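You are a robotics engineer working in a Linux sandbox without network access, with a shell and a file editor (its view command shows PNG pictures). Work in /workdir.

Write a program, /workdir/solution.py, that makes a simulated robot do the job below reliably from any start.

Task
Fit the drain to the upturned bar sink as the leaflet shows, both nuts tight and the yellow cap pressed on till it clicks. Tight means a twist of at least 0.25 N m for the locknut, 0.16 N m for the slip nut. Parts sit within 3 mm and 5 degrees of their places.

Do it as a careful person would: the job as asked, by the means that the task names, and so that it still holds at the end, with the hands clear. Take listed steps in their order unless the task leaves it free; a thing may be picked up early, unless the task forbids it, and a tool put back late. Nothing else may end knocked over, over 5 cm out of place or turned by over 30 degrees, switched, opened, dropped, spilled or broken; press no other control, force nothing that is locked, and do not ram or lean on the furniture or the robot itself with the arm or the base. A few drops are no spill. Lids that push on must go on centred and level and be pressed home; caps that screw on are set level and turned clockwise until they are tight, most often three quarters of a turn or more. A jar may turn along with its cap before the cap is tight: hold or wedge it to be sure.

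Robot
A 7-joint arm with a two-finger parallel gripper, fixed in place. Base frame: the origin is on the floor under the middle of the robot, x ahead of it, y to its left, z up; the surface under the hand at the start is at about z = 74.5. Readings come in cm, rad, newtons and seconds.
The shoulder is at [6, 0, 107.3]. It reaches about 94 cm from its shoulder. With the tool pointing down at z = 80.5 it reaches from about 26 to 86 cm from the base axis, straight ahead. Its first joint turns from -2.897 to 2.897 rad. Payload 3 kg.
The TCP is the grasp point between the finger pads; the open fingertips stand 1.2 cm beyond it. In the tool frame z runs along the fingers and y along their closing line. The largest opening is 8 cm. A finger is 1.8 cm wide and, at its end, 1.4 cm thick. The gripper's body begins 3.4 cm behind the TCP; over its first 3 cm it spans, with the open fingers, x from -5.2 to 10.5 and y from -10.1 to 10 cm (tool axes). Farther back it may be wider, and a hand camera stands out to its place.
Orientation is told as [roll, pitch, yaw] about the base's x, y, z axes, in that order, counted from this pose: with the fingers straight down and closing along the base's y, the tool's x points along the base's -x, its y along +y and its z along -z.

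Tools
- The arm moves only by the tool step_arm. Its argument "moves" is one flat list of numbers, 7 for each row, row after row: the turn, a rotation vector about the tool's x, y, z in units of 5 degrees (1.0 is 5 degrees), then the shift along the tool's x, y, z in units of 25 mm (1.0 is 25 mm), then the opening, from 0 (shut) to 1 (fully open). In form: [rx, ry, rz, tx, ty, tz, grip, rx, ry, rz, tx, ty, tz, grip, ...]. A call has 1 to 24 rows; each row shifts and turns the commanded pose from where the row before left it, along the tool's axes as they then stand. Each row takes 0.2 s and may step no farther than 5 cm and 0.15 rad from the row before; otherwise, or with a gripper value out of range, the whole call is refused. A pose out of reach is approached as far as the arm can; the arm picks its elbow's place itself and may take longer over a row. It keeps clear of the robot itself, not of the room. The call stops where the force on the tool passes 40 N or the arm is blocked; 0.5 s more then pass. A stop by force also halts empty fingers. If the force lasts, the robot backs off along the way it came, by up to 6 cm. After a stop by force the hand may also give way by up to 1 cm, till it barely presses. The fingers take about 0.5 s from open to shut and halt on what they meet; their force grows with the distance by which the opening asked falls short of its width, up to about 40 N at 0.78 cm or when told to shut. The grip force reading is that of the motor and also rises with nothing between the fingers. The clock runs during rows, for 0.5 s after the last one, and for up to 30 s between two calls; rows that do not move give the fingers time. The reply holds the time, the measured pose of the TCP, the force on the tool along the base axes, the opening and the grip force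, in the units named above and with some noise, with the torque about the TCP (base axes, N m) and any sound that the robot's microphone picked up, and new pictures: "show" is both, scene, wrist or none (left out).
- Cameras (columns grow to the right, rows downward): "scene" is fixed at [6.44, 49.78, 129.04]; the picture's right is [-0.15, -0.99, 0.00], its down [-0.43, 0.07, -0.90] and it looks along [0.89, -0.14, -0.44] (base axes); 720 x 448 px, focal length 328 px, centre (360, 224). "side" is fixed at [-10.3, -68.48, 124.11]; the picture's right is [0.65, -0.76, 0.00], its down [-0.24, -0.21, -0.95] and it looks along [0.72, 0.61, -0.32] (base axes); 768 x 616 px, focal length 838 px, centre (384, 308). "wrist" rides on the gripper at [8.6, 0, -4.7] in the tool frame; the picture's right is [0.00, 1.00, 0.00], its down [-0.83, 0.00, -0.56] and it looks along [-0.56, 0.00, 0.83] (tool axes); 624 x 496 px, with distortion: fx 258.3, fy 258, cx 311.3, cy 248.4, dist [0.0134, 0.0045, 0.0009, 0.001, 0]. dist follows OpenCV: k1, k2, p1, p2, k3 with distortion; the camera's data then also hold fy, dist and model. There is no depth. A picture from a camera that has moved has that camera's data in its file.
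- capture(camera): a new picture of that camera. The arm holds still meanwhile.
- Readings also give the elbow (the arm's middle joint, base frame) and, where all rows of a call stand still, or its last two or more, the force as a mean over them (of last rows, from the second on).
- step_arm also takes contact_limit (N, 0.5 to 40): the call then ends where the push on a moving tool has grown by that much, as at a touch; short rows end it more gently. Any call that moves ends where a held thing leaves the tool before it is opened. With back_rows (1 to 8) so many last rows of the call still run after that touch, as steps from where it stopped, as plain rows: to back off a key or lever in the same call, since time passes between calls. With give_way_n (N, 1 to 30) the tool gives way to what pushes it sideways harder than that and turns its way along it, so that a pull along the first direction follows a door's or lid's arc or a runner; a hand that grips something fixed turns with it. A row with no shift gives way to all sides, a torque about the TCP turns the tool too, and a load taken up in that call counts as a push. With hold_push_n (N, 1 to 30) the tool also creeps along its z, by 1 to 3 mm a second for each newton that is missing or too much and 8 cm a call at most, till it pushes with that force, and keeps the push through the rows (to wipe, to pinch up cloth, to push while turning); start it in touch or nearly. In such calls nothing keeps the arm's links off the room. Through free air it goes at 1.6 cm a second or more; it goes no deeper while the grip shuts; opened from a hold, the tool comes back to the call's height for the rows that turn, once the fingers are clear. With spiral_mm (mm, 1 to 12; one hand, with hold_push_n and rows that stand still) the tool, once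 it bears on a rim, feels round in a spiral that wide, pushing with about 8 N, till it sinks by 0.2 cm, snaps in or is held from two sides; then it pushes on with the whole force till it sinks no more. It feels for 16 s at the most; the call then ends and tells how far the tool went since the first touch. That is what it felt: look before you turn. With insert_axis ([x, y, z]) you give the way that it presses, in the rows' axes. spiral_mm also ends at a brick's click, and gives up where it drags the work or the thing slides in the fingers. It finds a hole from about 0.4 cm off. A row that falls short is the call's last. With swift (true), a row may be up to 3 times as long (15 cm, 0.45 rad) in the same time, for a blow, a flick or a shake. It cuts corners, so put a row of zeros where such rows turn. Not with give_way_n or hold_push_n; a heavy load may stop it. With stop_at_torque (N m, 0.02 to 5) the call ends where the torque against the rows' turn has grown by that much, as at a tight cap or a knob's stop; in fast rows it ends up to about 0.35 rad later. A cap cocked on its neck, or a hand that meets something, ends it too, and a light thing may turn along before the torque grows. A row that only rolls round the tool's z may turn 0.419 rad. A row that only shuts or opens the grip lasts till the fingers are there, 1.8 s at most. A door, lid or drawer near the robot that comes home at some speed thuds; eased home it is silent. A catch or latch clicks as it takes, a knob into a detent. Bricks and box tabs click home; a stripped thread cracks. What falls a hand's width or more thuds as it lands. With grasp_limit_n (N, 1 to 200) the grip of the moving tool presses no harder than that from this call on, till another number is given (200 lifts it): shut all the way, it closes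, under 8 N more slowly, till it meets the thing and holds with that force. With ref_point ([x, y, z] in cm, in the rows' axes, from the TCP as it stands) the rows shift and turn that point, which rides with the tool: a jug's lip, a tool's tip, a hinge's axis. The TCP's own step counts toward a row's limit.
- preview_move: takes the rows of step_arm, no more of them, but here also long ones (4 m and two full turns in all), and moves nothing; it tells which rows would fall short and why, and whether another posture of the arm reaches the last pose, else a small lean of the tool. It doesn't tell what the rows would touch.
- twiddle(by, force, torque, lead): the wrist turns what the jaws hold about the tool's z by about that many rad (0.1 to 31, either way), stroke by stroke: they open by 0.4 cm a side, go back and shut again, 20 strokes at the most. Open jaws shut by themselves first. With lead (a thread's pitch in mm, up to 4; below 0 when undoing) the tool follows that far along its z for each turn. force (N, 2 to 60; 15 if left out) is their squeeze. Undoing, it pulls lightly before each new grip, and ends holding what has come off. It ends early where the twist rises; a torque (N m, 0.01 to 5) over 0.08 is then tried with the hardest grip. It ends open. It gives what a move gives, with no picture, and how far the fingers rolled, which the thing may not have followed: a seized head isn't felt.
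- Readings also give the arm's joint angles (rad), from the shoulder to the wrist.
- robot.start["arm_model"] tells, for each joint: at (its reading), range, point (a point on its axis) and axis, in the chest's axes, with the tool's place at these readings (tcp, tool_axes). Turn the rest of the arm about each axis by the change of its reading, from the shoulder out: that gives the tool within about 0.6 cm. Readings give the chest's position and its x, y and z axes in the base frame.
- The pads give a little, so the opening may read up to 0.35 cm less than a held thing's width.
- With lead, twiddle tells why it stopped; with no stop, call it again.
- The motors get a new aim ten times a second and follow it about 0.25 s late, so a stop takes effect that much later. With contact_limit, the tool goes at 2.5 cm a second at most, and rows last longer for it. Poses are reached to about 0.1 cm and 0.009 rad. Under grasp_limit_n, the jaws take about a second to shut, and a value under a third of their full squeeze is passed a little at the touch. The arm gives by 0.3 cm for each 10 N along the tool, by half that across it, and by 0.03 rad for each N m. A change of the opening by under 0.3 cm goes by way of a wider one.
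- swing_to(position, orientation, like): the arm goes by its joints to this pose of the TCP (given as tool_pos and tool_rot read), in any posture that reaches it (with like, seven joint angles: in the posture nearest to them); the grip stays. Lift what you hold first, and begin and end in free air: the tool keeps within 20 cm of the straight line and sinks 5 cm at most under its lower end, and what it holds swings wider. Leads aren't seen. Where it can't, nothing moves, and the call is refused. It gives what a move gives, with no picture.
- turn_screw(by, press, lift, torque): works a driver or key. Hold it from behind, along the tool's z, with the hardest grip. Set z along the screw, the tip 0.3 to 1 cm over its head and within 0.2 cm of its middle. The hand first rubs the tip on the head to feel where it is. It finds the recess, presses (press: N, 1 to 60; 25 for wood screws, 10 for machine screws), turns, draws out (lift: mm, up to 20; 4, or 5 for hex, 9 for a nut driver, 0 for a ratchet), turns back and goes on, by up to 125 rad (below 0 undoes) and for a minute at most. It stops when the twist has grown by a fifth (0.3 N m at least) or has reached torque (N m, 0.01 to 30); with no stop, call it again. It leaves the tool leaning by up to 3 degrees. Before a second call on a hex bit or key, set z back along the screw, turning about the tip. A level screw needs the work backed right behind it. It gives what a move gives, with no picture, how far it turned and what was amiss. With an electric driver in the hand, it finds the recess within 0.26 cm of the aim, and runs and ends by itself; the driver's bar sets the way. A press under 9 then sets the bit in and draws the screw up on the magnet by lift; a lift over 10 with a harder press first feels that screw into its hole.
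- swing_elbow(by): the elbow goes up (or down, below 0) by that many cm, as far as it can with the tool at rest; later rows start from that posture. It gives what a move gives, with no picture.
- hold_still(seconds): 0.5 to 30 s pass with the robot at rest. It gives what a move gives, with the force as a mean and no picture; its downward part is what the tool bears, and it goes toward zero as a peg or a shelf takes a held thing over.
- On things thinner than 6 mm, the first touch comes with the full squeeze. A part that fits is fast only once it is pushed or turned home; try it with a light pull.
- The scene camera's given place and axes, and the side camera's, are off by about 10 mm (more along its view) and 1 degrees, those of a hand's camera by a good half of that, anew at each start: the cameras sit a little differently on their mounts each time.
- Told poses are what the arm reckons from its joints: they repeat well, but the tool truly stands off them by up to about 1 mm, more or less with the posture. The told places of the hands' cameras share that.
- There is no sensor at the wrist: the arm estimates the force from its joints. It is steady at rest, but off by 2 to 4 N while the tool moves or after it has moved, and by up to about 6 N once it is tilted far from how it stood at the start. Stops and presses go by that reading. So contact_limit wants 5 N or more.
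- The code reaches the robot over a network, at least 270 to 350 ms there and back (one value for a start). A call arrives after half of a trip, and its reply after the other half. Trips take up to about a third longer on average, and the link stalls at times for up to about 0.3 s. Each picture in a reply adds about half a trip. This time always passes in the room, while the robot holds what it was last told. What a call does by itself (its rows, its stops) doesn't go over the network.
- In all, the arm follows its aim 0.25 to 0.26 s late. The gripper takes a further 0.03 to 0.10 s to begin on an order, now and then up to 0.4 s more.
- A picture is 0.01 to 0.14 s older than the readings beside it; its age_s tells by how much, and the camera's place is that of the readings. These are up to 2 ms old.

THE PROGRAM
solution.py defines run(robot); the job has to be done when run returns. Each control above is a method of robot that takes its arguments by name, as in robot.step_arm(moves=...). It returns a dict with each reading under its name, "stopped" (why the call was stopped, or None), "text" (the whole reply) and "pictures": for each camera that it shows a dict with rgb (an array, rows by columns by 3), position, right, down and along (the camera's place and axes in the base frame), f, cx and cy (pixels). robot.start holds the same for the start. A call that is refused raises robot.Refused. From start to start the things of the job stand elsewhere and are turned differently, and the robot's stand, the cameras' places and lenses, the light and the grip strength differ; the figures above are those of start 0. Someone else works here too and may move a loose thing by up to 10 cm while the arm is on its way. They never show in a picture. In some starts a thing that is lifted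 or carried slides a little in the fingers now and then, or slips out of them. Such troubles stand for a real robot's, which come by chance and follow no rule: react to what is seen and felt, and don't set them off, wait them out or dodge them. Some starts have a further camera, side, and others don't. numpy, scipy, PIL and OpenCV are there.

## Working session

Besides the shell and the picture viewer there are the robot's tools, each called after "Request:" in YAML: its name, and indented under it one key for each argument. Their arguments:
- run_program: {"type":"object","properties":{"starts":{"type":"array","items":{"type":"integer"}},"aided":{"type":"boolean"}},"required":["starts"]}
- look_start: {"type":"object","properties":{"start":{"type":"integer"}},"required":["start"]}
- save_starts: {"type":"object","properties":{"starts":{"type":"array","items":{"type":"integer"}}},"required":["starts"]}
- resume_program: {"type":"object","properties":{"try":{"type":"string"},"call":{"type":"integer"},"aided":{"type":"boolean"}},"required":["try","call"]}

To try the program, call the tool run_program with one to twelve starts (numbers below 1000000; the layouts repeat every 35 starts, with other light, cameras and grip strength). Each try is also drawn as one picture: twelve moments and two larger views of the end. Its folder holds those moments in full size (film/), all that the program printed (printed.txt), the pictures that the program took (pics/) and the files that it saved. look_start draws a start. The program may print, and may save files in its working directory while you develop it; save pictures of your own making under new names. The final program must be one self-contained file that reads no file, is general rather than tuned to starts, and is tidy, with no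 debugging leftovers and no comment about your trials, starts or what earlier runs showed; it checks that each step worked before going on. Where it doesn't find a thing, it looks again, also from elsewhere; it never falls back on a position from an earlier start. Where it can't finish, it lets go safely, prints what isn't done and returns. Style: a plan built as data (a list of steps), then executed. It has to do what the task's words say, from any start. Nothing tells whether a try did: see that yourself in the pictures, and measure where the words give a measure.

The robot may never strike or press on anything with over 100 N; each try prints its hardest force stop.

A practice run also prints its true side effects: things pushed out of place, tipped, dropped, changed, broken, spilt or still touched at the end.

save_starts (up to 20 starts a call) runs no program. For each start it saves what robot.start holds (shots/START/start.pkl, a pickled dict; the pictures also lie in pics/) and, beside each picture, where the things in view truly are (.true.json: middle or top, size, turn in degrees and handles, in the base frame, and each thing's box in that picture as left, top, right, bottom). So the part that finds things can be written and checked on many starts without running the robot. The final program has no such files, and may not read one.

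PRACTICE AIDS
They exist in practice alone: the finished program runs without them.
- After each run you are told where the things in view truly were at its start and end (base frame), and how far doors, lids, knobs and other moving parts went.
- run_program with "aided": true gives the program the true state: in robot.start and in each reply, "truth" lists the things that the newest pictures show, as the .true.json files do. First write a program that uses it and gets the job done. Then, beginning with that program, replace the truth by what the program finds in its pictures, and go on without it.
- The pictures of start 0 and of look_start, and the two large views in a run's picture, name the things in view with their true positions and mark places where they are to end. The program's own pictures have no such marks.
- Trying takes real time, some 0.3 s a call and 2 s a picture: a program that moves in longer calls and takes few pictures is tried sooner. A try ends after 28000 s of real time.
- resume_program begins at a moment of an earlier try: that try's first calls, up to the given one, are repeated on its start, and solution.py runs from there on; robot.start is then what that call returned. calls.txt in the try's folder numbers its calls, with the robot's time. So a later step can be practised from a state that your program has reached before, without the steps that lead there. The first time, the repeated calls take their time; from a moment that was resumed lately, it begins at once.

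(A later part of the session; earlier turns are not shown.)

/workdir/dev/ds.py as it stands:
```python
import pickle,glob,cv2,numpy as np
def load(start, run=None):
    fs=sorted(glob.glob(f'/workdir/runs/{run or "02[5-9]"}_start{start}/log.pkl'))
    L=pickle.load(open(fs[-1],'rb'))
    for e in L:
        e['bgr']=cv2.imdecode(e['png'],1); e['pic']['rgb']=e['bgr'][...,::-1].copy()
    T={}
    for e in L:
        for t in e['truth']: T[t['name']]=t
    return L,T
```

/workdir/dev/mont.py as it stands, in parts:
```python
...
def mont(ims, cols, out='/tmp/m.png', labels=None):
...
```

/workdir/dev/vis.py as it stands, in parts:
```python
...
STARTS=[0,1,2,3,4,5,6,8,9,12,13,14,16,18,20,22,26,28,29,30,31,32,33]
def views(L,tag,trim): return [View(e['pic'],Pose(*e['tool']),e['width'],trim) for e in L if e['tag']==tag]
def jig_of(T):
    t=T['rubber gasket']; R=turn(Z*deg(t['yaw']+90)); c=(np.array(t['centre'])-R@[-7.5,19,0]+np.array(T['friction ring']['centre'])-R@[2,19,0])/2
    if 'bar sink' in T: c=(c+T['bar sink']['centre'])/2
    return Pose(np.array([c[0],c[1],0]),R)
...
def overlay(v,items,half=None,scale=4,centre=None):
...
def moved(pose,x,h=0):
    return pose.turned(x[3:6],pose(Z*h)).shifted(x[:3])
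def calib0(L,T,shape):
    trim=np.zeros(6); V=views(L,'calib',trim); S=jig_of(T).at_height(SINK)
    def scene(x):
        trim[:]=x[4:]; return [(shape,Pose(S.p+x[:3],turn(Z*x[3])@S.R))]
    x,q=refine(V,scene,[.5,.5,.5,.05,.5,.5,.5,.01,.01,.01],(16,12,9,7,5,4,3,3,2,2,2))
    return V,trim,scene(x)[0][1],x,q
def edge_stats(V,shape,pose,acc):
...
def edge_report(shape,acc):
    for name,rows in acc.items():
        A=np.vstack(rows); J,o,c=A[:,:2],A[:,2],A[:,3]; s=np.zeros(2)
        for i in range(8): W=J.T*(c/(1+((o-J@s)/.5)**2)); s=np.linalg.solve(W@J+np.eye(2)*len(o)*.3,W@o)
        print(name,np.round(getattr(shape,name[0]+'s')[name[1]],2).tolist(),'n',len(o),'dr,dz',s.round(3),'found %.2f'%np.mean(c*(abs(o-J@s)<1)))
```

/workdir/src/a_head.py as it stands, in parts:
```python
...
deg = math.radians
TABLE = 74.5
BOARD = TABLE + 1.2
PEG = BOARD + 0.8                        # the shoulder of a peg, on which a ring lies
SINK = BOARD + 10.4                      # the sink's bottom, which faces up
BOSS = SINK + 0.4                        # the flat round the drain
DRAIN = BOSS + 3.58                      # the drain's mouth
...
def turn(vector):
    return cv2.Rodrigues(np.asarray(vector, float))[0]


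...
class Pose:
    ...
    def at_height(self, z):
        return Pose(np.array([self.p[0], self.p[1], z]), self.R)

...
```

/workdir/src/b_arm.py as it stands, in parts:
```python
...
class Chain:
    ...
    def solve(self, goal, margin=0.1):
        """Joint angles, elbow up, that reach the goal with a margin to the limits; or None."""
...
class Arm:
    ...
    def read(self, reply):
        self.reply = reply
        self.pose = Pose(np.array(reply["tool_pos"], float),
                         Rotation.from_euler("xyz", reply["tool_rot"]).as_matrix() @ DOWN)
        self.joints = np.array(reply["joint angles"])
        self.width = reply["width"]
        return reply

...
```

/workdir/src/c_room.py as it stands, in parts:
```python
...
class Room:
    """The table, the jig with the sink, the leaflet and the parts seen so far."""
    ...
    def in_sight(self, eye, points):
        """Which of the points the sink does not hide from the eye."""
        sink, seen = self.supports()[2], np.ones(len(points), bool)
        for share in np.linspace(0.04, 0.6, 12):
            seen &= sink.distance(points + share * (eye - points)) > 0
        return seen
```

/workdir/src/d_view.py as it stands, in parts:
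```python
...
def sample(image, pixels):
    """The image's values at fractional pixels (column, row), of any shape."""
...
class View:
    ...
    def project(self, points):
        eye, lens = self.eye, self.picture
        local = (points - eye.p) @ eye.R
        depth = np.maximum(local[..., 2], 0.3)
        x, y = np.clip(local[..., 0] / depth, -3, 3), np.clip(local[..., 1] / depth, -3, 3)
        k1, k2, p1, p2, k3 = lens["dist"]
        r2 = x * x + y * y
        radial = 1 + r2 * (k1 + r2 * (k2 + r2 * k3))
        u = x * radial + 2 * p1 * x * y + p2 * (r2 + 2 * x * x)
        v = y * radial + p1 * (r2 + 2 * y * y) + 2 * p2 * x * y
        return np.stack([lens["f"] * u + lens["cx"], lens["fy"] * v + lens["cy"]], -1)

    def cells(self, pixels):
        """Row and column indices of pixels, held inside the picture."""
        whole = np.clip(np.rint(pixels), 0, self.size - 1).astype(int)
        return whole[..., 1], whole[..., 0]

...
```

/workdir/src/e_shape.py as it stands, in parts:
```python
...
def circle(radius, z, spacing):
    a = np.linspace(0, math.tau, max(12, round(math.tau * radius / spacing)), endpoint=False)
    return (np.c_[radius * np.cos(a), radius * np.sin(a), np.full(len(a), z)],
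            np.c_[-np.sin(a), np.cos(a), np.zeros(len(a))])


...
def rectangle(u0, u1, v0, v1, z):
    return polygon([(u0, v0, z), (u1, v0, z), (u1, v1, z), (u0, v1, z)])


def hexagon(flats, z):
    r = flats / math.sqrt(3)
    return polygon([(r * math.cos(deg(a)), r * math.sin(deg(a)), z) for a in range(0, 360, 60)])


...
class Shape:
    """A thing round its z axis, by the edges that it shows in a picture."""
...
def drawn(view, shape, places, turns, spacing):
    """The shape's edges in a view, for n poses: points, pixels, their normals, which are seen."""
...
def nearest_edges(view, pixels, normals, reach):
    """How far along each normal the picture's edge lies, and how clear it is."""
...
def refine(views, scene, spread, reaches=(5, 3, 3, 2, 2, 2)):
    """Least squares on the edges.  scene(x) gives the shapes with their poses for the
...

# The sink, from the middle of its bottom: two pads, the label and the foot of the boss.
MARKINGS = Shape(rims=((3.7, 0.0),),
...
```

View /tmp/m.png

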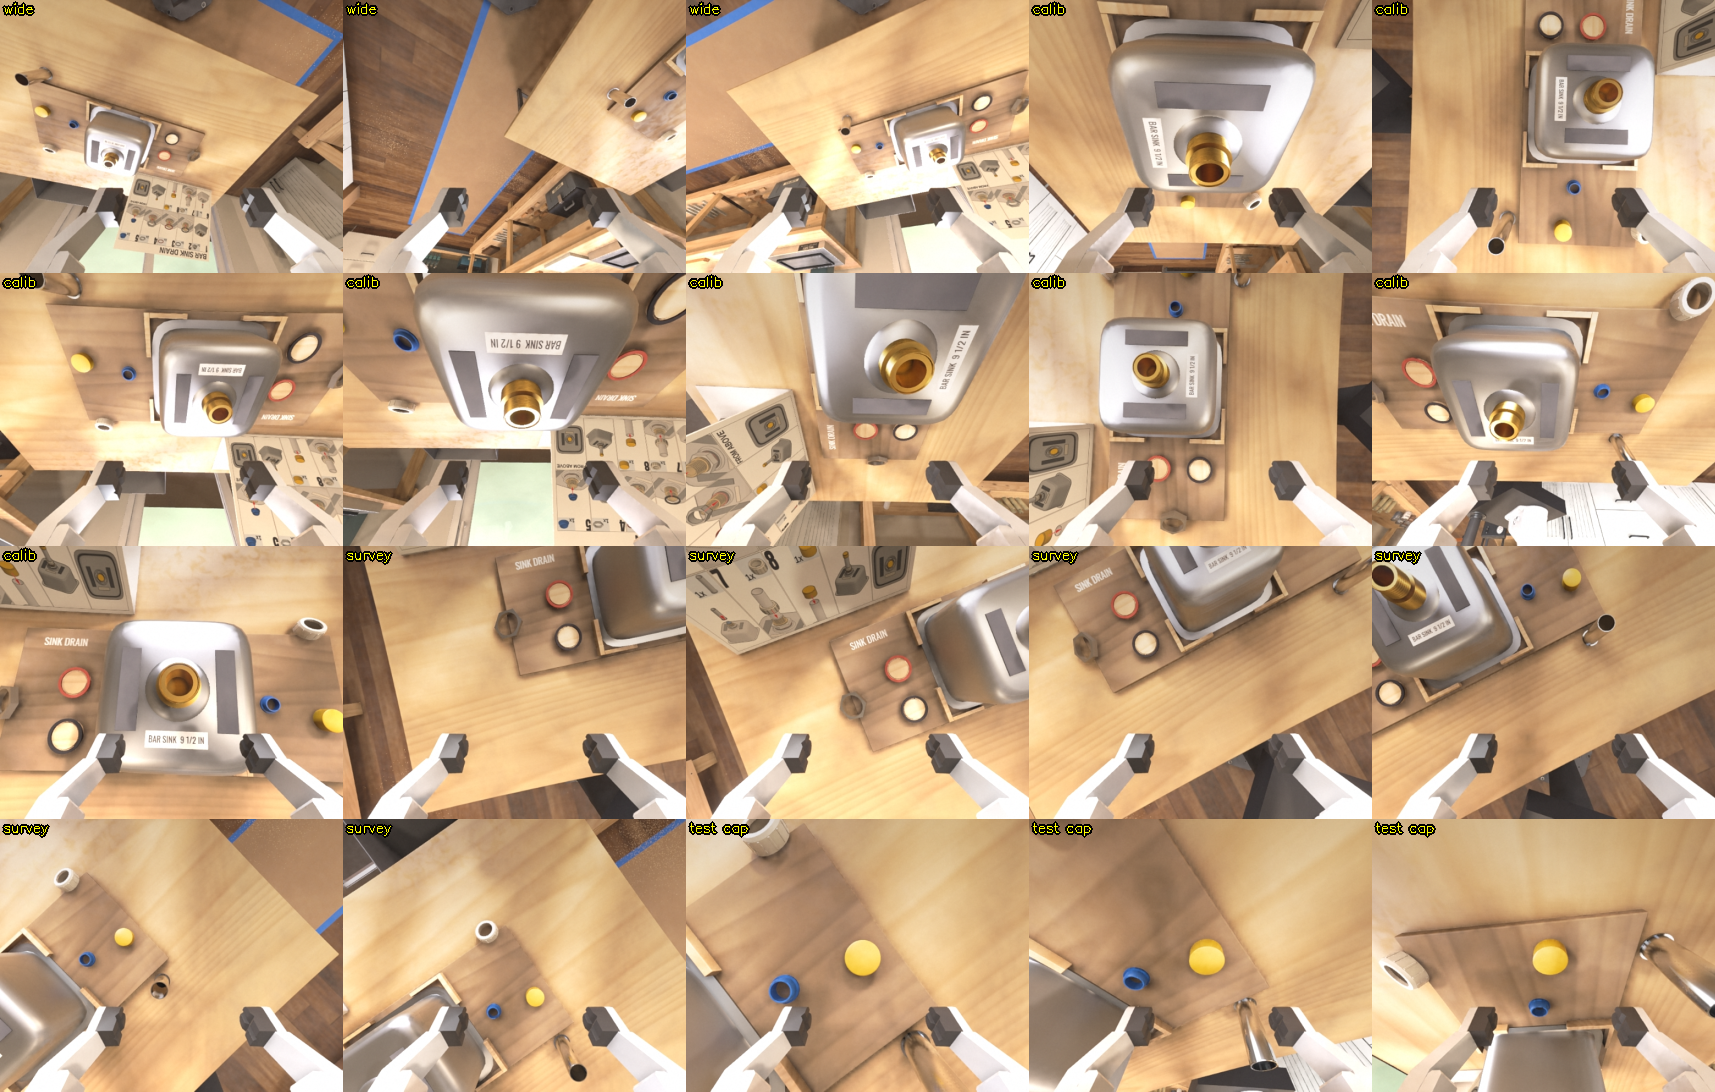

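```bash
cd /workdir; cat > /tmp/t.py <<'E'
exec(open('/workdir/dev/vis.py').read())
MARKINGS = Shape(rims=((3.74, 0.0),),
                 lines=(rectangle(-4.85, 4.85, 4.5, 6.9, 0.0) + rectangle(-4.85, 4.85, -6.9, -4.5, 0.0)
                        + rectangle(-6.4, -4.7, -3.4, 3.4, 0.0)))
BARE_DRAIN = Shape(rims=((1.31, 3.95), (1.88, 3.92), (1.89, 2.2), (2.30, 2.2), (2.30, 0.4)),
                   walls=((1.89, 2.2, 3.9), (2.30, 0.4, 2.2)),
                   solids=((1.3, 1.89, 2.2, 3.95), (1.3, 2.30, 0.0, 2.2)))
sh=MARKINGS+BARE_DRAIN
acc={};E=[]
for s in STARTS:
    L,T=load(s); V,trim,S,x,q=calib0(L,T,sh); E.append(x); edge_stats(V,sh,S,acc)
    if s==3: mont([overlay(v,[(sh,S)],110,2,S(Z*1)) for v in V],4)
E=np.array(E); print(E.mean(0).round(3),E.std(0).round(3)); edge_report(sh,acc)
E
python3 /tmp/t.py
```

```text
[-0.043 -0.028 -0.04   0.001 -0.212 -0.072  0.219  0.001  0.004 -0.002] [0.066 0.048 0.048 0.003 0.394 0.271 0.41  0.005 0.005 0.006]
('rim', 0) [3.74, 0.0] n 17318 dr,dz [ 0.057 -0.05 ] found 0.57
('rim', 1) [1.31, 3.95] n 7544 dr,dz [-0.041 -0.137] found 0.51
('rim', 2) [1.88, 3.92] n 10856 dr,dz [-0.044 -0.064] found 0.61
('rim', 3) [1.89, 2.2] n 5310 dr,dz [-0.017  0.055] found 0.61
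('rim', 4) [2.3, 2.2] n 8660 dr,dz [ 0.006 -0.03 ] found 0.61
('rim', 5) [2.3, 0.4] n 6167 dr,dz [-0.002  0.003] found 0.71
('wall', 0) [1.89, 2.2, 3.9] n 2394 dr,dz [-0.001  0.   ] found 0.67
('wall', 1) [2.3, 0.4, 2.2] n 2394 dr,dz [-0.001  0.   ] found 0.74
('line', 0) [[-4.85, 4.5, 0.0], [4.85, 4.5, 0.0]] n 8806 dr,dz [-0.029 -0.033] found 0.81
('line', 1) [[4.85, 4.5, 0.0], [4.85, 6.9, 0.0]] n 2208 dr,dz [ 0.139 -0.03 ] found 0.70
('line', 2) [[4.85, 6.9, 0.0], [-4.85, 6.9, 0.0]] n 8829 dr,dz [ 0.019 -0.013] found 0.78
('line', 3) [[-4.85, 6.9, 0.0], [-4.85, 4.5, 0.0]] n 2198 dr,dz [ 0.012 -0.012] found 0.68
('line', 4) [[-4.85, -6.9, 0.0], [4.85, -6.9, 0.0]] n 7638 dr,dz [ 0.049 -0.073] found 0.90
('line', 5) [[4.85, -6.9, 0.0], [4.85, -4.5, 0.0]] n 2111 dr,dz [ 0.122 -0.023] found 0.72
('line', 6) [[4.85, -4.5, 0.0], [-4.85, -4.5, 0.0]] n 8202 dr,dz [-0.06  -0.116] found 0.78
('line', 7) [[-4.85, -4.5, 0.0], [-4.85, -6.9, 0.0]] n 2121 dr,dz [ 0.017 -0.01 ] found 0.68
('line', 8) [[-6.4, -3.4, 0.0], [-4.7, -3.4, 0.0]] n 1472 dr,dz [ 0.069 -0.094] found 0.72
('line', 9) [[-4.7, -3.4, 0.0], [-4.7, 3.4, 0.0]] n 5800 dr,dz [-0.049 -0.042] found 0.61
('line', 10) [[-4.7, 3.4, 0.0], [-6.4, 3.4, 0.0]] n 1434 dr,dz [ 0.067 -0.054] found 0.82
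('line', 11) [[-6.4, 3.4, 0.0], [-6.4, -3.4, 0.0]] n 6256 dr,dz [ 0.115 -0.017] found 0.54
```

View /tmp/m.png

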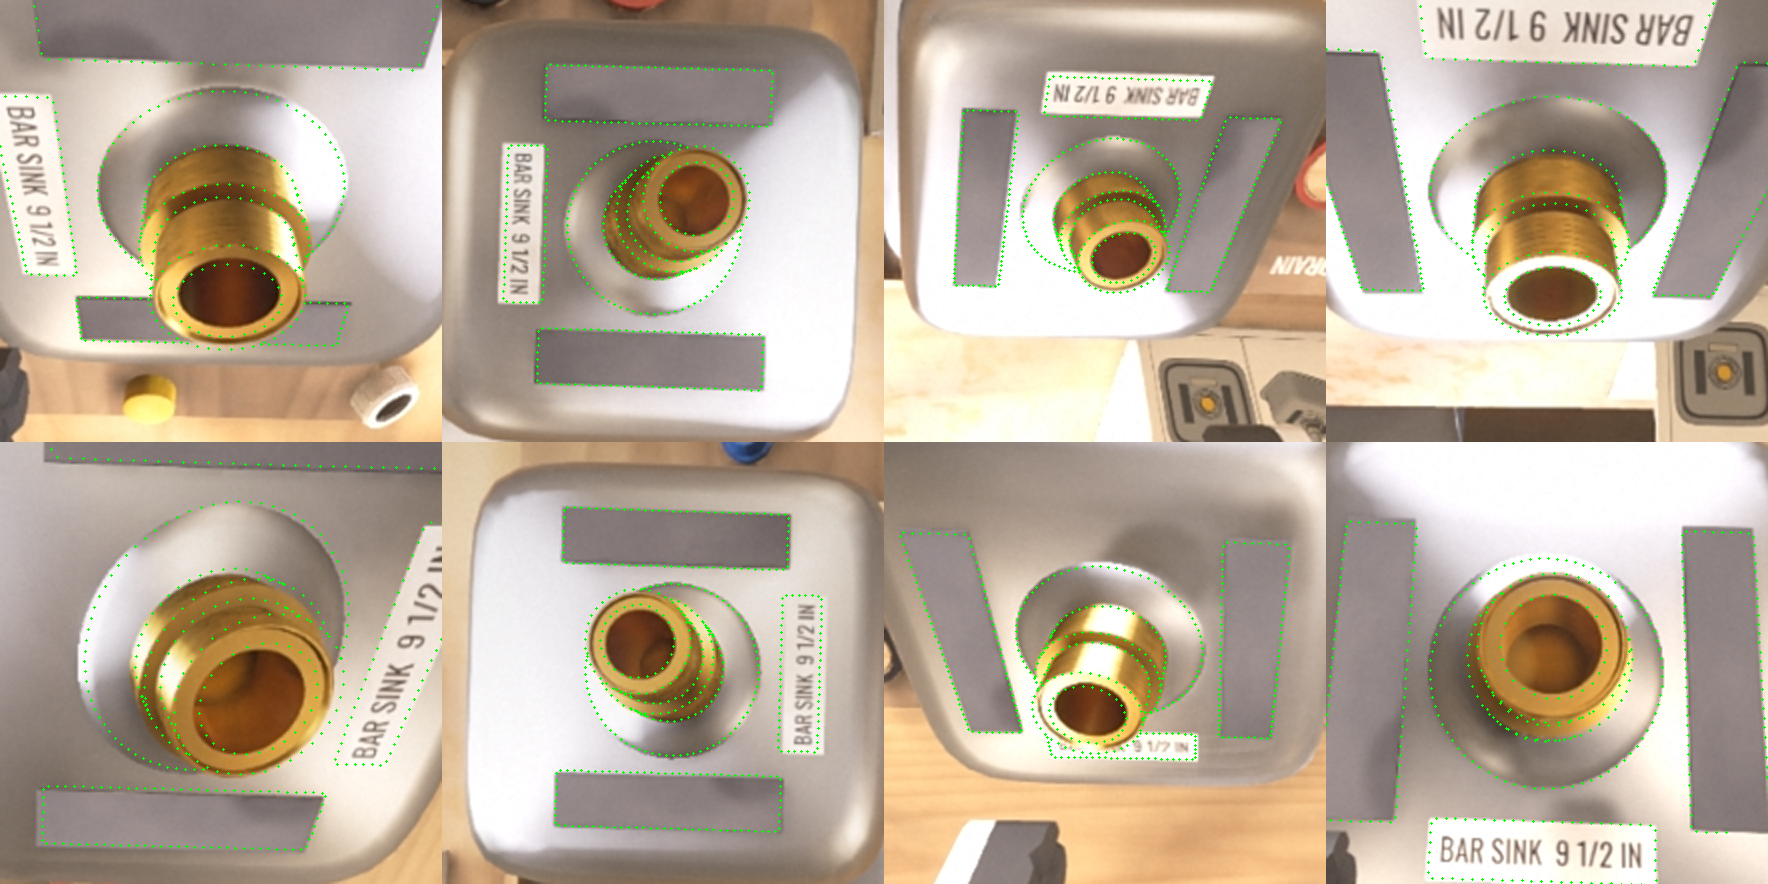

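```bash
cd /workdir; cat > /tmp/t.py <<'E'
exec(open('/workdir/dev/vis.py').read())
def make(d):
    a,v0,v1,zp,u0,u1,hv,zl,rb,r1,z1,r2,z2,r3,z3,r4,z4,z5=d
    return Shape(rims=((rb,0.0),(r1,z1),(r2,z2),(r3,z3),(r4,z4),(r4,z5)),walls=((r3,z3,3.7),(r4,z5,z4)),
       lines=rectangle(-a,a,v0,v1,zp)+rectangle(-a,a,-v1,-v0,zp)+rectangle(u0,u1,-hv,hv,zl),solids=((r1,r3,2.2,z1),(r1,r4,0,z4)))
d=np.array([4.95,4.5,6.95,0.0,-6.5,-4.72,3.47,0,3.8,1.28,3.87,1.85,3.9,1.88,2.25,2.3,2.2,.43])
names='a,v0,v1,zp,u0,u1,hv,zl,rb,r1,z1,r2,z2,r3,z3,r4,z4,z5'.split(',')
D=[load(s) for s in STARTS[:12]]
import copy
for it in range(4):
    sh=make(d); rows=[]; E=[]
    H=np.zeros((len(d),len(d))); g=np.zeros(len(d))
    for L,T in D:
        trim=np.zeros(6); V=views(L,'calib',trim); S=jig_of(T).at_height(SINK)
        for v in V: v.picture=dict(v.picture); v.base=dict(v.picture)
        def scene(x):
            trim[:]=x[4:10]
            for v in V: v.picture.update(f=v.base['f']*(1+x[10]),fy=v.base['fy']*(1+x[10]),cx=v.base['cx']+x[11],cy=v.base['cy']+x[12])
            return [(sh,Pose(S.p+x[:3],turn(Z*x[3])@S.R))]
        sp=np.array([.5,.5,.5,.05,.5,.5,.5,.01,.01,.01,.01,2,2])
        x,q=refine(V,scene,sp,(16,12,9,7,5,4,3,3,2,2,2)); E.append(np.r_[x,q])
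        pose=scene(x)[0][1]; Js=[];O=[];C=[]
        for v in V:
            P,px,n,seen=drawn(v,sh,pose.p[None],pose.R[None],0.2); o,c=nearest_edges(v,px[seen],n[seen],2); J=[]
            for e in np.eye(len(d))*1e-4:
                px2=drawn(v,make(d+e),pose.p[None],pose.R[None],0.2)[1]
                J.append(((px2-px)*n).sum(-1)[seen]/1e-4 if px2.shape==px.shape else np.zeros(seen.sum()))
            for e in np.eye(len(x))*1e-4:
                J.append(((v.project(scene(x+e)[0][1](P))-px)*n).sum(-1)[seen]/1e-4)
            scene(x); Js.append(np.array(J).T);O.append(o);C.append(c)
        J,o,c=np.vstack(Js),np.concatenate(O),np.concatenate(C); w=.3*c/(1+(o/.7)**2); A=(J.T*w)@J; b=(J.T*w)@o; k=len(d)
        A[k:,k:]+=np.diag(sp**-2.); b[k:]-=x/sp**2
        B=np.linalg.solve(A[k:,k:],A[k:,:k]); H+=A[:k,:k]-A[:k,k:]@B; g+=b[:k]-B.T@b[k:]
    d=d+1.5*np.linalg.solve(H+np.eye(len(d))*10,g); E=np.array(E)
    print(dict(zip(names,d.round(3).tolist()))); print(E.mean(0).round(3),'\n',E.std(0).round(3))
E
python3 /tmp/t.py
```

```text
{'a': 5.007, 'v0': 4.587, 'v1': 7.013, 'zp': 0.045, 'u0': -6.72, 'u1': -4.9, 'hv': 3.516, 'zl': 0.019, 'rb': 3.865, 'r1': 1.259, 'z1': 3.836, 'r2': 1.842, 'z2': 3.959, 'r3': 1.906, 'z3': 2.415, 'r4': 2.328, 'z4': 2.283, 'z5': 0.518}
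[-0.031 -0.028 -0.027 -0.001 -0.242 -0.113  0.032 -0.     0.002 -0.002
  0.002 -0.058  0.774  0.657] 
 [0.053 0.035 0.026 0.002 0.386 0.226 0.443 0.006 0.005 0.004 0.004 0.686
 0.733 0.032]
{'a': 5.008, 'v0': 4.591, 'v1': 7.012, 'zp': 0.063, 'u0': -6.71, 'u1': -4.886, 'hv': 3.514, 'zl': 0.033, 'rb': 3.874, 'r1': 1.266, 'z1': 3.856, 'r2': 1.834, 'z2': 3.966, 'r3': 1.917, 'z3': 2.445, 'r4': 2.334, 'z4': 2.299, 'z5': 0.527}
[-0.005 -0.019 -0.044 -0.    -0.221 -0.139 -0.096  0.002  0.    -0.002
  0.    -0.127 -0.58   0.872] 
 [0.046 0.037 0.025 0.001 0.4   0.234 0.444 0.005 0.005 0.004 0.002 0.284
 0.269 0.038]
{'a': 5.008, 'v0': 4.592, 'v1': 7.012, 'zp': 0.063, 'u0': -6.712, 'u1': -4.889, 'hv': 3.515, 'zl': 0.031, 'rb': 3.873, 'r1': 1.266, 'z1': 3.855, 'r2': 1.832, 'z2': 3.966, 'r3': 1.918, 'z3': 2.445, 'r4': 2.334, 'z4': 2.297, 'z5': 0.529}
[-0.008 -0.019 -0.055 -0.    -0.221 -0.142 -0.099  0.002  0.    -0.002
  0.    -0.149 -0.57   0.875] 
 [0.046 0.037 0.024 0.001 0.4   0.234 0.44  0.005 0.005 0.004 0.002 0.294
 0.277 0.035]
{'a': 5.008, 'v0': 4.592, 'v1': 7.012, 'zp': 0.063, 'u0': -6.712, 'u1': -4.889, 'hv': 3.515, 'zl': 0.032, 'rb': 3.873, 'r1': 1.266, 'z1': 3.855, 'r2': 1.831, 'z2': 3.966, 'r3': 1.918, 'z3': 2.445, 'r4': 2.334, 'z4': 2.297, 'z5': 0.528}
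[-0.007 -0.019 -0.055 -0.    -0.221 -0.141 -0.099  0.002  0.    -0.002
  0.    -0.154 -0.58   0.875] 
 [0.046 0.037 0.025 0.001 0.4   0.234 0.439 0.005 0.005 0.004 0.002 0.298
 0.269 0.035]
```

```bash
cd /workdir; python3 - <<'E'
import re
s=open('src/e_shape.py').read()
i=s.index("# The sink, from the middle")
open('src/e_shape.py','w').write(s[:i].rstrip()+"\n")
open('src/f_parts.py','w').write('''

# ---------------------------------------------------------------- the things of the job

# The sink, from the middle of its bottom: two pads, the label and the foot of the boss.
MARKINGS = Shape(rims=((3.87, 0.0),),
                 lines=(rectangle(-5.0, 5.0, 4.6, 7.0, 0.06) + rectangle(-5.0, 5.0, -7.0, -4.6, 0.06)
                        + rectangle(-6.71, -4.89, -3.51, 3.51, 0.03)))
BARE_DRAIN = Shape(rims=((1.27, 3.86), (1.83, 3.97), (1.92, 2.45), (2.33, 2.3), (2.33, 0.53)),
                   walls=((1.92, 2.45, 3.7), (2.33, 0.53, 2.3)),
                   solids=((1.27, 1.92, 2.2, 3.86), (1.27, 2.33, 0.0, 2.3)))
''')
s=open('src/a_head.py').read()
s=s.replace("SINK = BOARD + 10.4 ","SINK = BOARD + 10.35").replace("BOSS = SINK + 0.4  ","BOSS = SINK + 0.45 ")
open('src/a_head.py','w').write(s)
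s=open('src/d_view.py').read()
s=s.replace('lens["cx"], lens["fy"] * v + lens["cy"]], -1)','lens["cx"], lens["fy"] * v + lens["cy"]], -1) - 0.5')
open('src/d_view.py','w').write(s)
E
cat >> dev/vis.py <<'E'
import pickle
def calib(s,L,T):
    f=f'/tmp/cal{s}.pkl'
    if not os.path.exists(f):
        V,trim,S,x,q=calib0(L,T,MARKINGS+BARE_DRAIN); pickle.dump((trim,S.p,S.R),open(f,'wb'))
    trim,p,R=pickle.load(open(f,'rb')); return trim,Pose(p,R)
E
cat > /tmp/t.py <<'E'
exec(open('/workdir/dev/vis.py').read())
ims=[]
for s in (0,3,12,16):
    L,T=load(s); trim,S=calib(s,L,T)
    for n in ('test cap','slip nut','tailpiece','flanged washer','locknut','friction ring','rubber gasket'):
        v=views(L,n,trim)[1]; ims.append(cv2.resize(overlay(v,[],75 if n=='tailpiece' else 55,2,np.array(T[n]['centre'])),(250,250)))
mont(ims,7)
for s in STARTS:
    L,T=load(s); calib(s,L,T); print(s,[(n[:4],T[n]['tilt']) for n in ('test cap','slip nut','tailpiece','flanged washer','locknut') if n in T and T[n]['tilt']>0])
E
python3 /tmp/t.py
```

```text
0 []
1 [('tail', 92)]
2 []
3 [('slip', 22), ('lock', 21)]
4 [('slip', 26)]
5 [('test', 33)]
6 [('slip', 16), ('flan', 40)]
8 []
9 [('lock', 22)]
12 [('test', 26), ('flan', 35)]
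13 [('flan', 24)]
14 [('test', 20), ('slip', 29), ('lock', 13)]
16 [('test', 34)]
18 [('slip', 22)]
20 [('test', 31), ('slip', 16), ('flan', 25), ('lock', 14)]
22 [('lock', 19)]
26 [('flan', 36)]
28 [('slip', 21)]
29 [('test', 23), ('lock', 19)]
30 [('flan', 41), ('lock', 21)]
31 [('tail', 92)]
32 []
33 [('slip', 17)]
```

View /tmp/m.png

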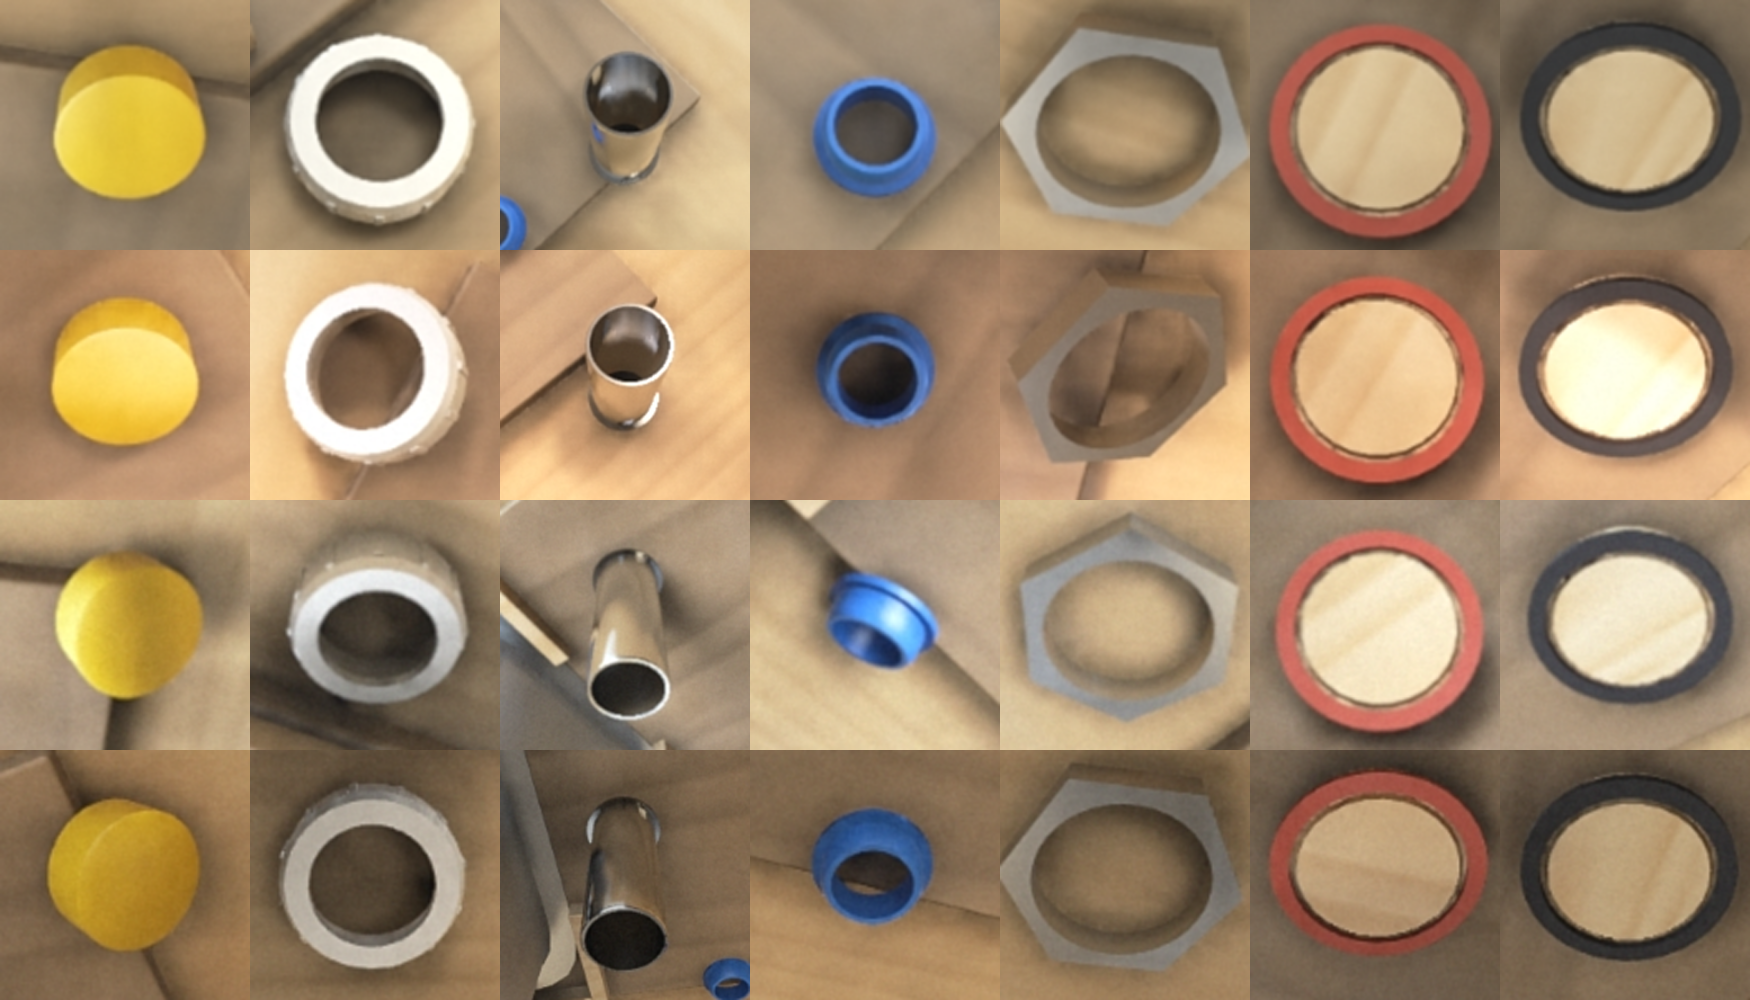

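```bash
cd /workdir; cat >> dev/vis.py <<'E'
def tune(make,d,names,cases,its=4,sp=(.3,.3,.1,.01,.01,.1),prior=300):
    d=np.array(d,float); sp=np.array(sp); d0=d.copy()
    for it in range(its):
        sh=make(d); E=[]; H=np.zeros((len(d),len(d))); g=np.zeros(len(d))
        for V,P0 in cases:
            scene=lambda x:[(sh,moved(P0,x))]
            x,q=refine(V,scene,sp,(6,4,3,2,2,2)); E.append(np.r_[x,q]); pose=scene(x)[0][1]; Js=[];O=[];C=[]
            for v in V:
                P,px,n,seen=drawn(v,sh,pose.p[None],pose.R[None],0.2)
                if not seen.any(): continue
                o,c=nearest_edges(v,px[seen],n[seen],2); J=[]
                for e in np.eye(len(d))*1e-4:
                    px2=drawn(v,make(d+e),pose.p[None],pose.R[None],0.2)[1]
                    J.append(((px2-px)*n).sum(-1)[seen]/1e-4 if px2.shape==px.shape else np.zeros(seen.sum()))
                for e in np.eye(len(x))*1e-4: J.append(((v.project(scene(x+e)[0][1](P))-px)*n).sum(-1)[seen]/1e-4)
                Js.append(np.array(J).T);O.append(o);C.append(c)
            J,o,c=np.vstack(Js),np.concatenate(O),np.concatenate(C); w=.3*c/(1+(o/.7)**2); A=(J.T*w)@J; b=(J.T*w)@o; k=len(d)
            A[k:,k:]+=np.diag(sp**-2.); b[k:]-=x/sp**2
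            B=np.linalg.solve(A[k:,k:],A[k:,:k]); H+=A[:k,:k]-A[:k,k:]@B; g+=b[:k]-B.T@b[k:]
        d=d+1.3*np.linalg.solve(H+np.eye(len(d))*prior,g-prior*(d-d0)); E=np.array(E)
    print(dict(zip(names.split(','),d.round(3).tolist()))); print('  mean',E.mean(0).round(3),'\n  std',E.std(0).round(3))
    return make(d),E
E
cat > /tmp/t.py <<'E'
exec(open('/workdir/dev/vis.py').read())
M={
'test cap':(1.7,lambda d:Shape(rims=((d[0],d[1]),(d[2],0)),walls=((d[2],0,1.65),),solids=((0,d[2],0,d[1]),)),[1.93,1.7,1.95],'rt,h,r'),
'slip nut':(1.8,lambda d:Shape(rims=((d[0],d[1]),(d[2],d[3]),(d[4],0),(d[5],0)),walls=((d[4],0,1.6),),solids=((d[0],d[2],1.5,d[1]),(d[5],d[4],0,1.6))),[1.68,1.8,2.28,1.8,2.35,1.9],'ri,h,ro,ho,r,rb'),
'tailpiece':(8.5,lambda d:Shape(rims=((d[0],d[1]),(d[2],d[1]),(d[3],d[4]),(d[5],d[6])),walls=((d[5],0.2,8.4),),solids=((d[2],d[5],0,d[1]),)),[1.6,8.5,1.48,1.85,0.1,1.6,.15],'ro,h,ri,rf,zf,r,zr'),
'flanged washer':(1.15,lambda d:Shape(rims=((d[0],d[1]),(d[2],d[1]),(d[3],d[4]),(d[5],d[6]),(d[7],0)),walls=((d[5],0.45,1.1),),solids=((d[2],d[5],0,d[1]),(d[2],d[3],0.2,0.4))),[1.33,1.15,1.1,1.65,0.3,1.35,.42,1.1],'ro,h,ri,rf,zf,r,zr,rb'),
'locknut':(1.0,lambda d:Shape(rims=((d[0],d[1]),(d[2],0)),lines=hexagon(d[3],d[1])+hexagon(d[3],0),solids=((d[0],d[3]/2+.1,0,d[1]),)),[2.35,1.0,2.35,5.7],'ri,h,rb,flats'),
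'friction ring':(0.2,lambda d:Shape(rims=((d[0],0.2),(d[1],.2))),[2.9,2.4],'ro,ri'),
'rubber gasket':(0.3,lambda d:Shape(rims=((d[0],0.3),(d[1],.3))),[2.9,2.4],'ro,ri')}
C={n:[] for n in M}
for s in STARTS[:18]:
    L,T=load(s); trim,S=calib(s,L,T)
    for n in M:
        t=T.get(n); V=views(L,n,trim) if t and t['tilt']==0 and s!=9 and len(C[n])<11 else []
        if len(V)>1:
            z=min((TABLE,BOARD,PEG),key=lambda z:abs(z-t['foot_top_z'][0]))
            C[n].append((V,Pose(np.array([*t['centre'][:2],z]),turn(Z*deg(t['yaw']+90)))))
ims=[]
for n,(h,make,d,names) in M.items():
    print(n,len(C[n])); sh,E=tune(make,d,names,C[n])
    for (V,P0),x in list(zip(C[n],E))[:4]: ims.append(cv2.resize(overlay(V[1],[(sh,moved(P0,x))],75 if n=='tailpiece' else 55,3,P0(Z*h/2)),(250,250)))
mont([ims[i*4+j] for j in range(4) for i in range(7)],7)
E
python3 /tmp/t.py
```

```text
test cap 11
{'rt': 1.937, 'h': 1.578, 'r': 1.919}
  mean [ 0.031 -0.028 -0.027  0.    -0.     0.     0.942] 
  std [0.058 0.051 0.028 0.001 0.001 0.    0.035]
slip nut 9
{'ri': 1.613, 'h': 1.744, 'ro': 2.263, 'ho': 1.758, 'r': 2.429, 'rb': 2.003}
  mean [-0.006 -0.013  0.037 -0.    -0.    -0.     0.813] 
  std [0.067 0.06  0.036 0.001 0.001 0.    0.125]
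tailpiece 11
{'ro': 1.543, 'h': 8.409, 'ri': 1.411, 'rf': 1.885, 'zf': 0.127, 'r': 1.564, 'zr': 0.252}
  mean [-0.027 -0.014  0.011 -0.     0.     0.     0.704] 
  std [0.048 0.043 0.037 0.001 0.002 0.    0.044]
flanged washer 11
{'ro': 1.285, 'h': 1.167, 'ri': 1.063, 'rf': 1.677, 'zf': 0.103, 'r': 1.381, 'zr': 0.446, 'rb': 1.095}
  mean [-0.008  0.001 -0.057  0.     0.     0.     0.853] 
  std [0.043 0.044 0.033 0.001 0.001 0.    0.036]
locknut 11
{'ri': 2.373, 'h': 1.006, 'rb': 2.395, 'flats': 5.715}
  mean [ 0.008 -0.025 -0.045 -0.    -0.001  0.002  0.811] 
  std [0.068 0.039 0.035 0.001 0.002 0.004 0.04 ]
friction ring 11
{'ro': 2.933, 'ri': 2.403}
  mean [ 0.003 -0.027 -0.059 -0.    -0.    -0.     0.886] 
  std [0.043 0.048 0.03  0.002 0.001 0.001 0.053]
rubber gasket 11
{'ro': 2.911, 'ri': 2.42}
  mean [-0.017 -0.03  -0.057 -0.002 -0.002 -0.     0.757] 
  std [0.034 0.047 0.024 0.002 0.001 0.    0.051]
```

View /tmp/m.png

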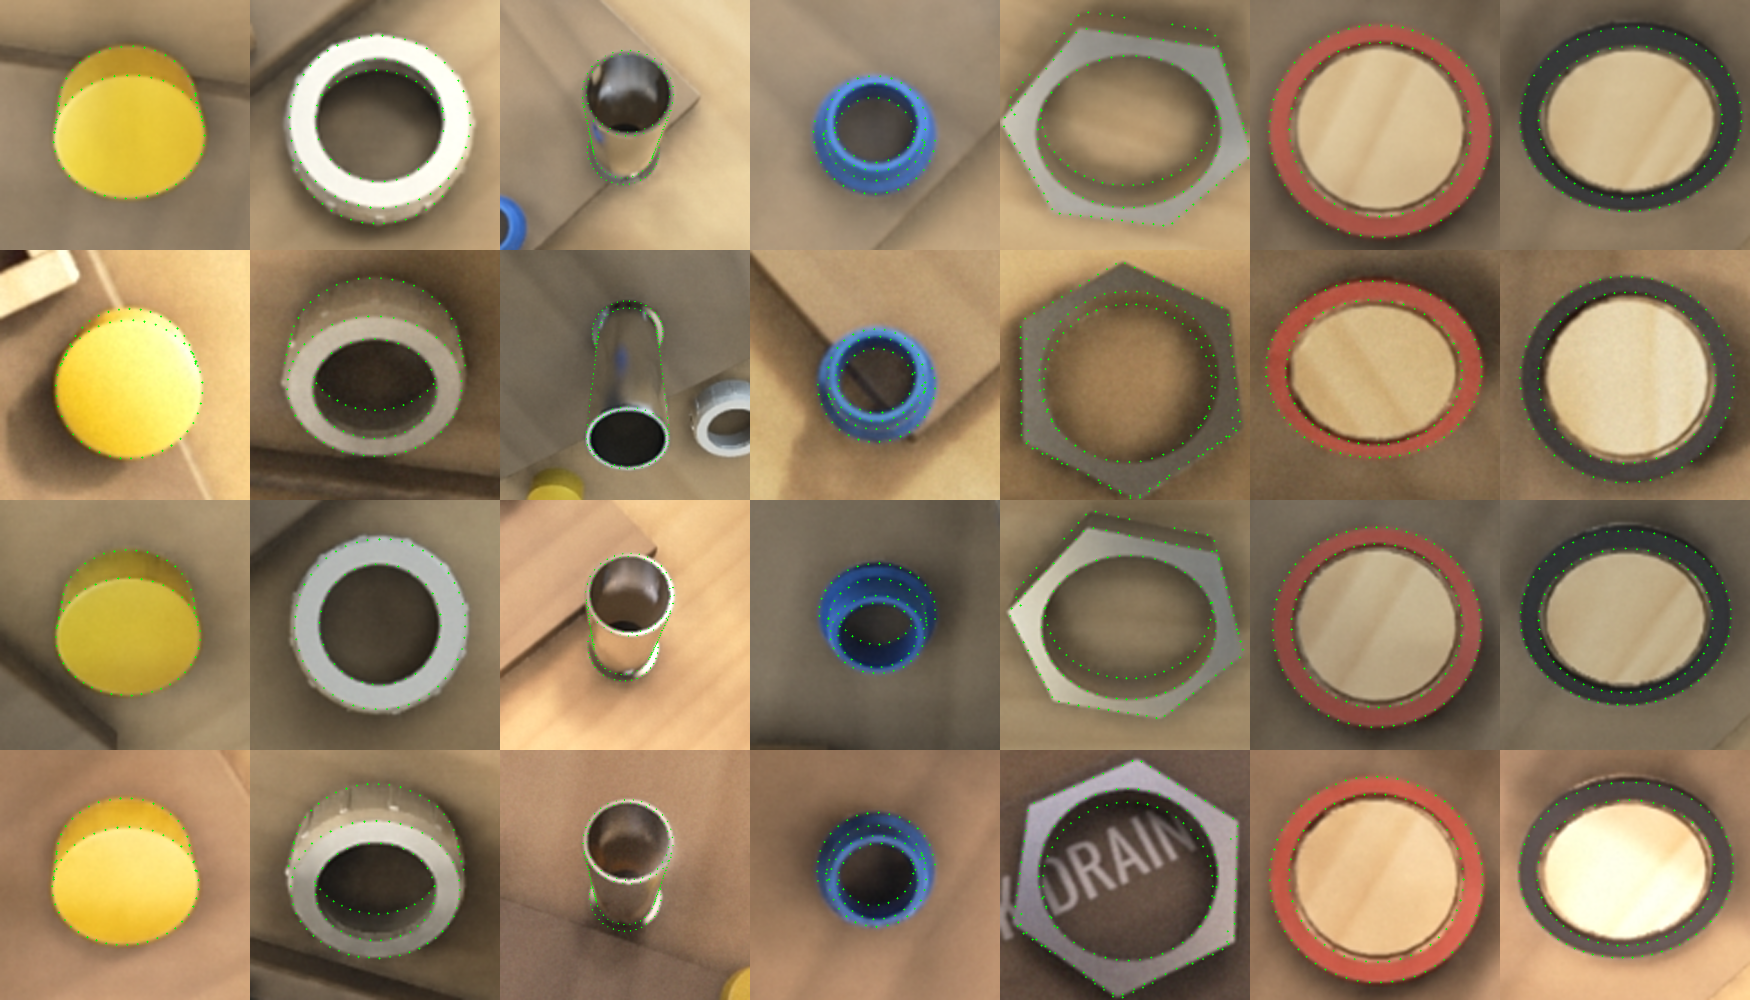

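```bash
cd /workdir; cat > /tmp/t.py <<'E'
exec(open('/workdir/dev/vis.py').read())
core={'test cap':(1.5,1.2),'slip nut':(1.95,1.65),'tailpiece':(1.5,4),'flanged washer':(1.22,.6),'locknut':(2.62,.8),'friction ring':(2.66,.15),'rubber gasket':(2.64,.2)}
A={n:[] for n in [*core,'table','board','drain']}
for s in STARTS:
    L,T=load(s); trim,S=calib(s,L,T); V=views(L,'survey',trim)
    def add(n,P,V):
        for v in V:
            px=v.project(P); ok=v.free[v.cells(px)]&Room(S.at_height(0)).in_sight(v.eye.p,P+Z*.01) if n!='drain' else v.free[v.cells(px)]
            if ok.mean()>.9:
                c=sample(v.rgb,px).astype(float)+8; med=np.median(v.rgb[::4,::4].mean(2))+8
                A[n].append(np.median(np.c_[np.log(c[:,0]/c[:,1]),np.log(c[:,1]/c[:,2]),np.log(c.mean(1)/med)],0))
    for n,(r,z) in core.items():
        t=T.get(n)
        if t and t['tilt']==0 and s!=9: add(n,circle(r,z,.5)[0]+[*t['centre'][:2],t['foot_top_z'][0]],V+views(L,n,trim))
    for u,v in ((-20,0),(-18,20),(-18,-20),(0,36)): add('table',S.at_height(TABLE)(circle(1,0,.5)[0]+[u,v,0]),V)
    for u,v in ((-8,27),(10,16),(-10,-16),(0,26)): add('board',S.at_height(BOARD)(circle(1,0,.5)[0]+[u,v,0]),V)
    add('drain',S(circle(1.6,2.5,.5)[0]),views(L,'wide',np.zeros(6))+V)
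for n,a in A.items(): print(n,len(a),*[np.percentile(np.array(a)[:,k],(1,10,50,90,99)).round(2) for k in range(3)])
E
python3 /tmp/t.py
```

```text
test cap 91 [0.03 0.08 0.15 0.23 0.34] [0.64 0.77 0.96 1.1  1.18] [-0.23 -0.01  0.08  0.15  0.2 ]
slip nut 76 [-0.01 -0.01  0.03  0.08  0.11] [-0.01  0.01  0.05  0.11  0.15] [-0.    0.12  0.32  0.45  0.54]
tailpiece 107 [0.09 0.11 0.18 0.25 0.33] [0.12 0.18 0.26 0.33 0.41] [-1.17 -0.56 -0.32 -0.16 -0.07]
flanged washer 97 [-0.54 -0.46 -0.35 -0.26 -0.21] [-0.56 -0.52 -0.43 -0.35 -0.32] [-0.83 -0.68 -0.42 -0.2  -0.11]
locknut 91 [-0.02  0.    0.05  0.1   0.13] [-0.04 -0.02  0.07  0.14  0.18] [-0.57 -0.31  0.05  0.37  0.54]
friction ring 108 [0.51 0.57 0.64 0.7  0.76] [0.05 0.11 0.15 0.23 0.26] [-0.43 -0.33 -0.21  0.03  0.13]
rubber gasket 112 [-0.04  0.    0.04  0.12  0.17] [-0.1  -0.05  0.01  0.09  0.13] [-0.94 -0.86 -0.76 -0.61 -0.53]
table 303 [0.06 0.13 0.18 0.23 0.28] [0.07 0.22 0.27 0.36 0.39] [-0.4  -0.17  0.03  0.16  0.29]
board 286 [0.09 0.11 0.16 0.21 0.26] [0.11 0.15 0.2  0.28 0.32] [-0.44 -0.31 -0.2  -0.07  0.04]
drain 53 [0.1  0.12 0.22 0.31 0.35] [0.08 0.15 0.38 0.59 0.71] [-0.58 -0.48 -0.26 -0.02  0.09]
```

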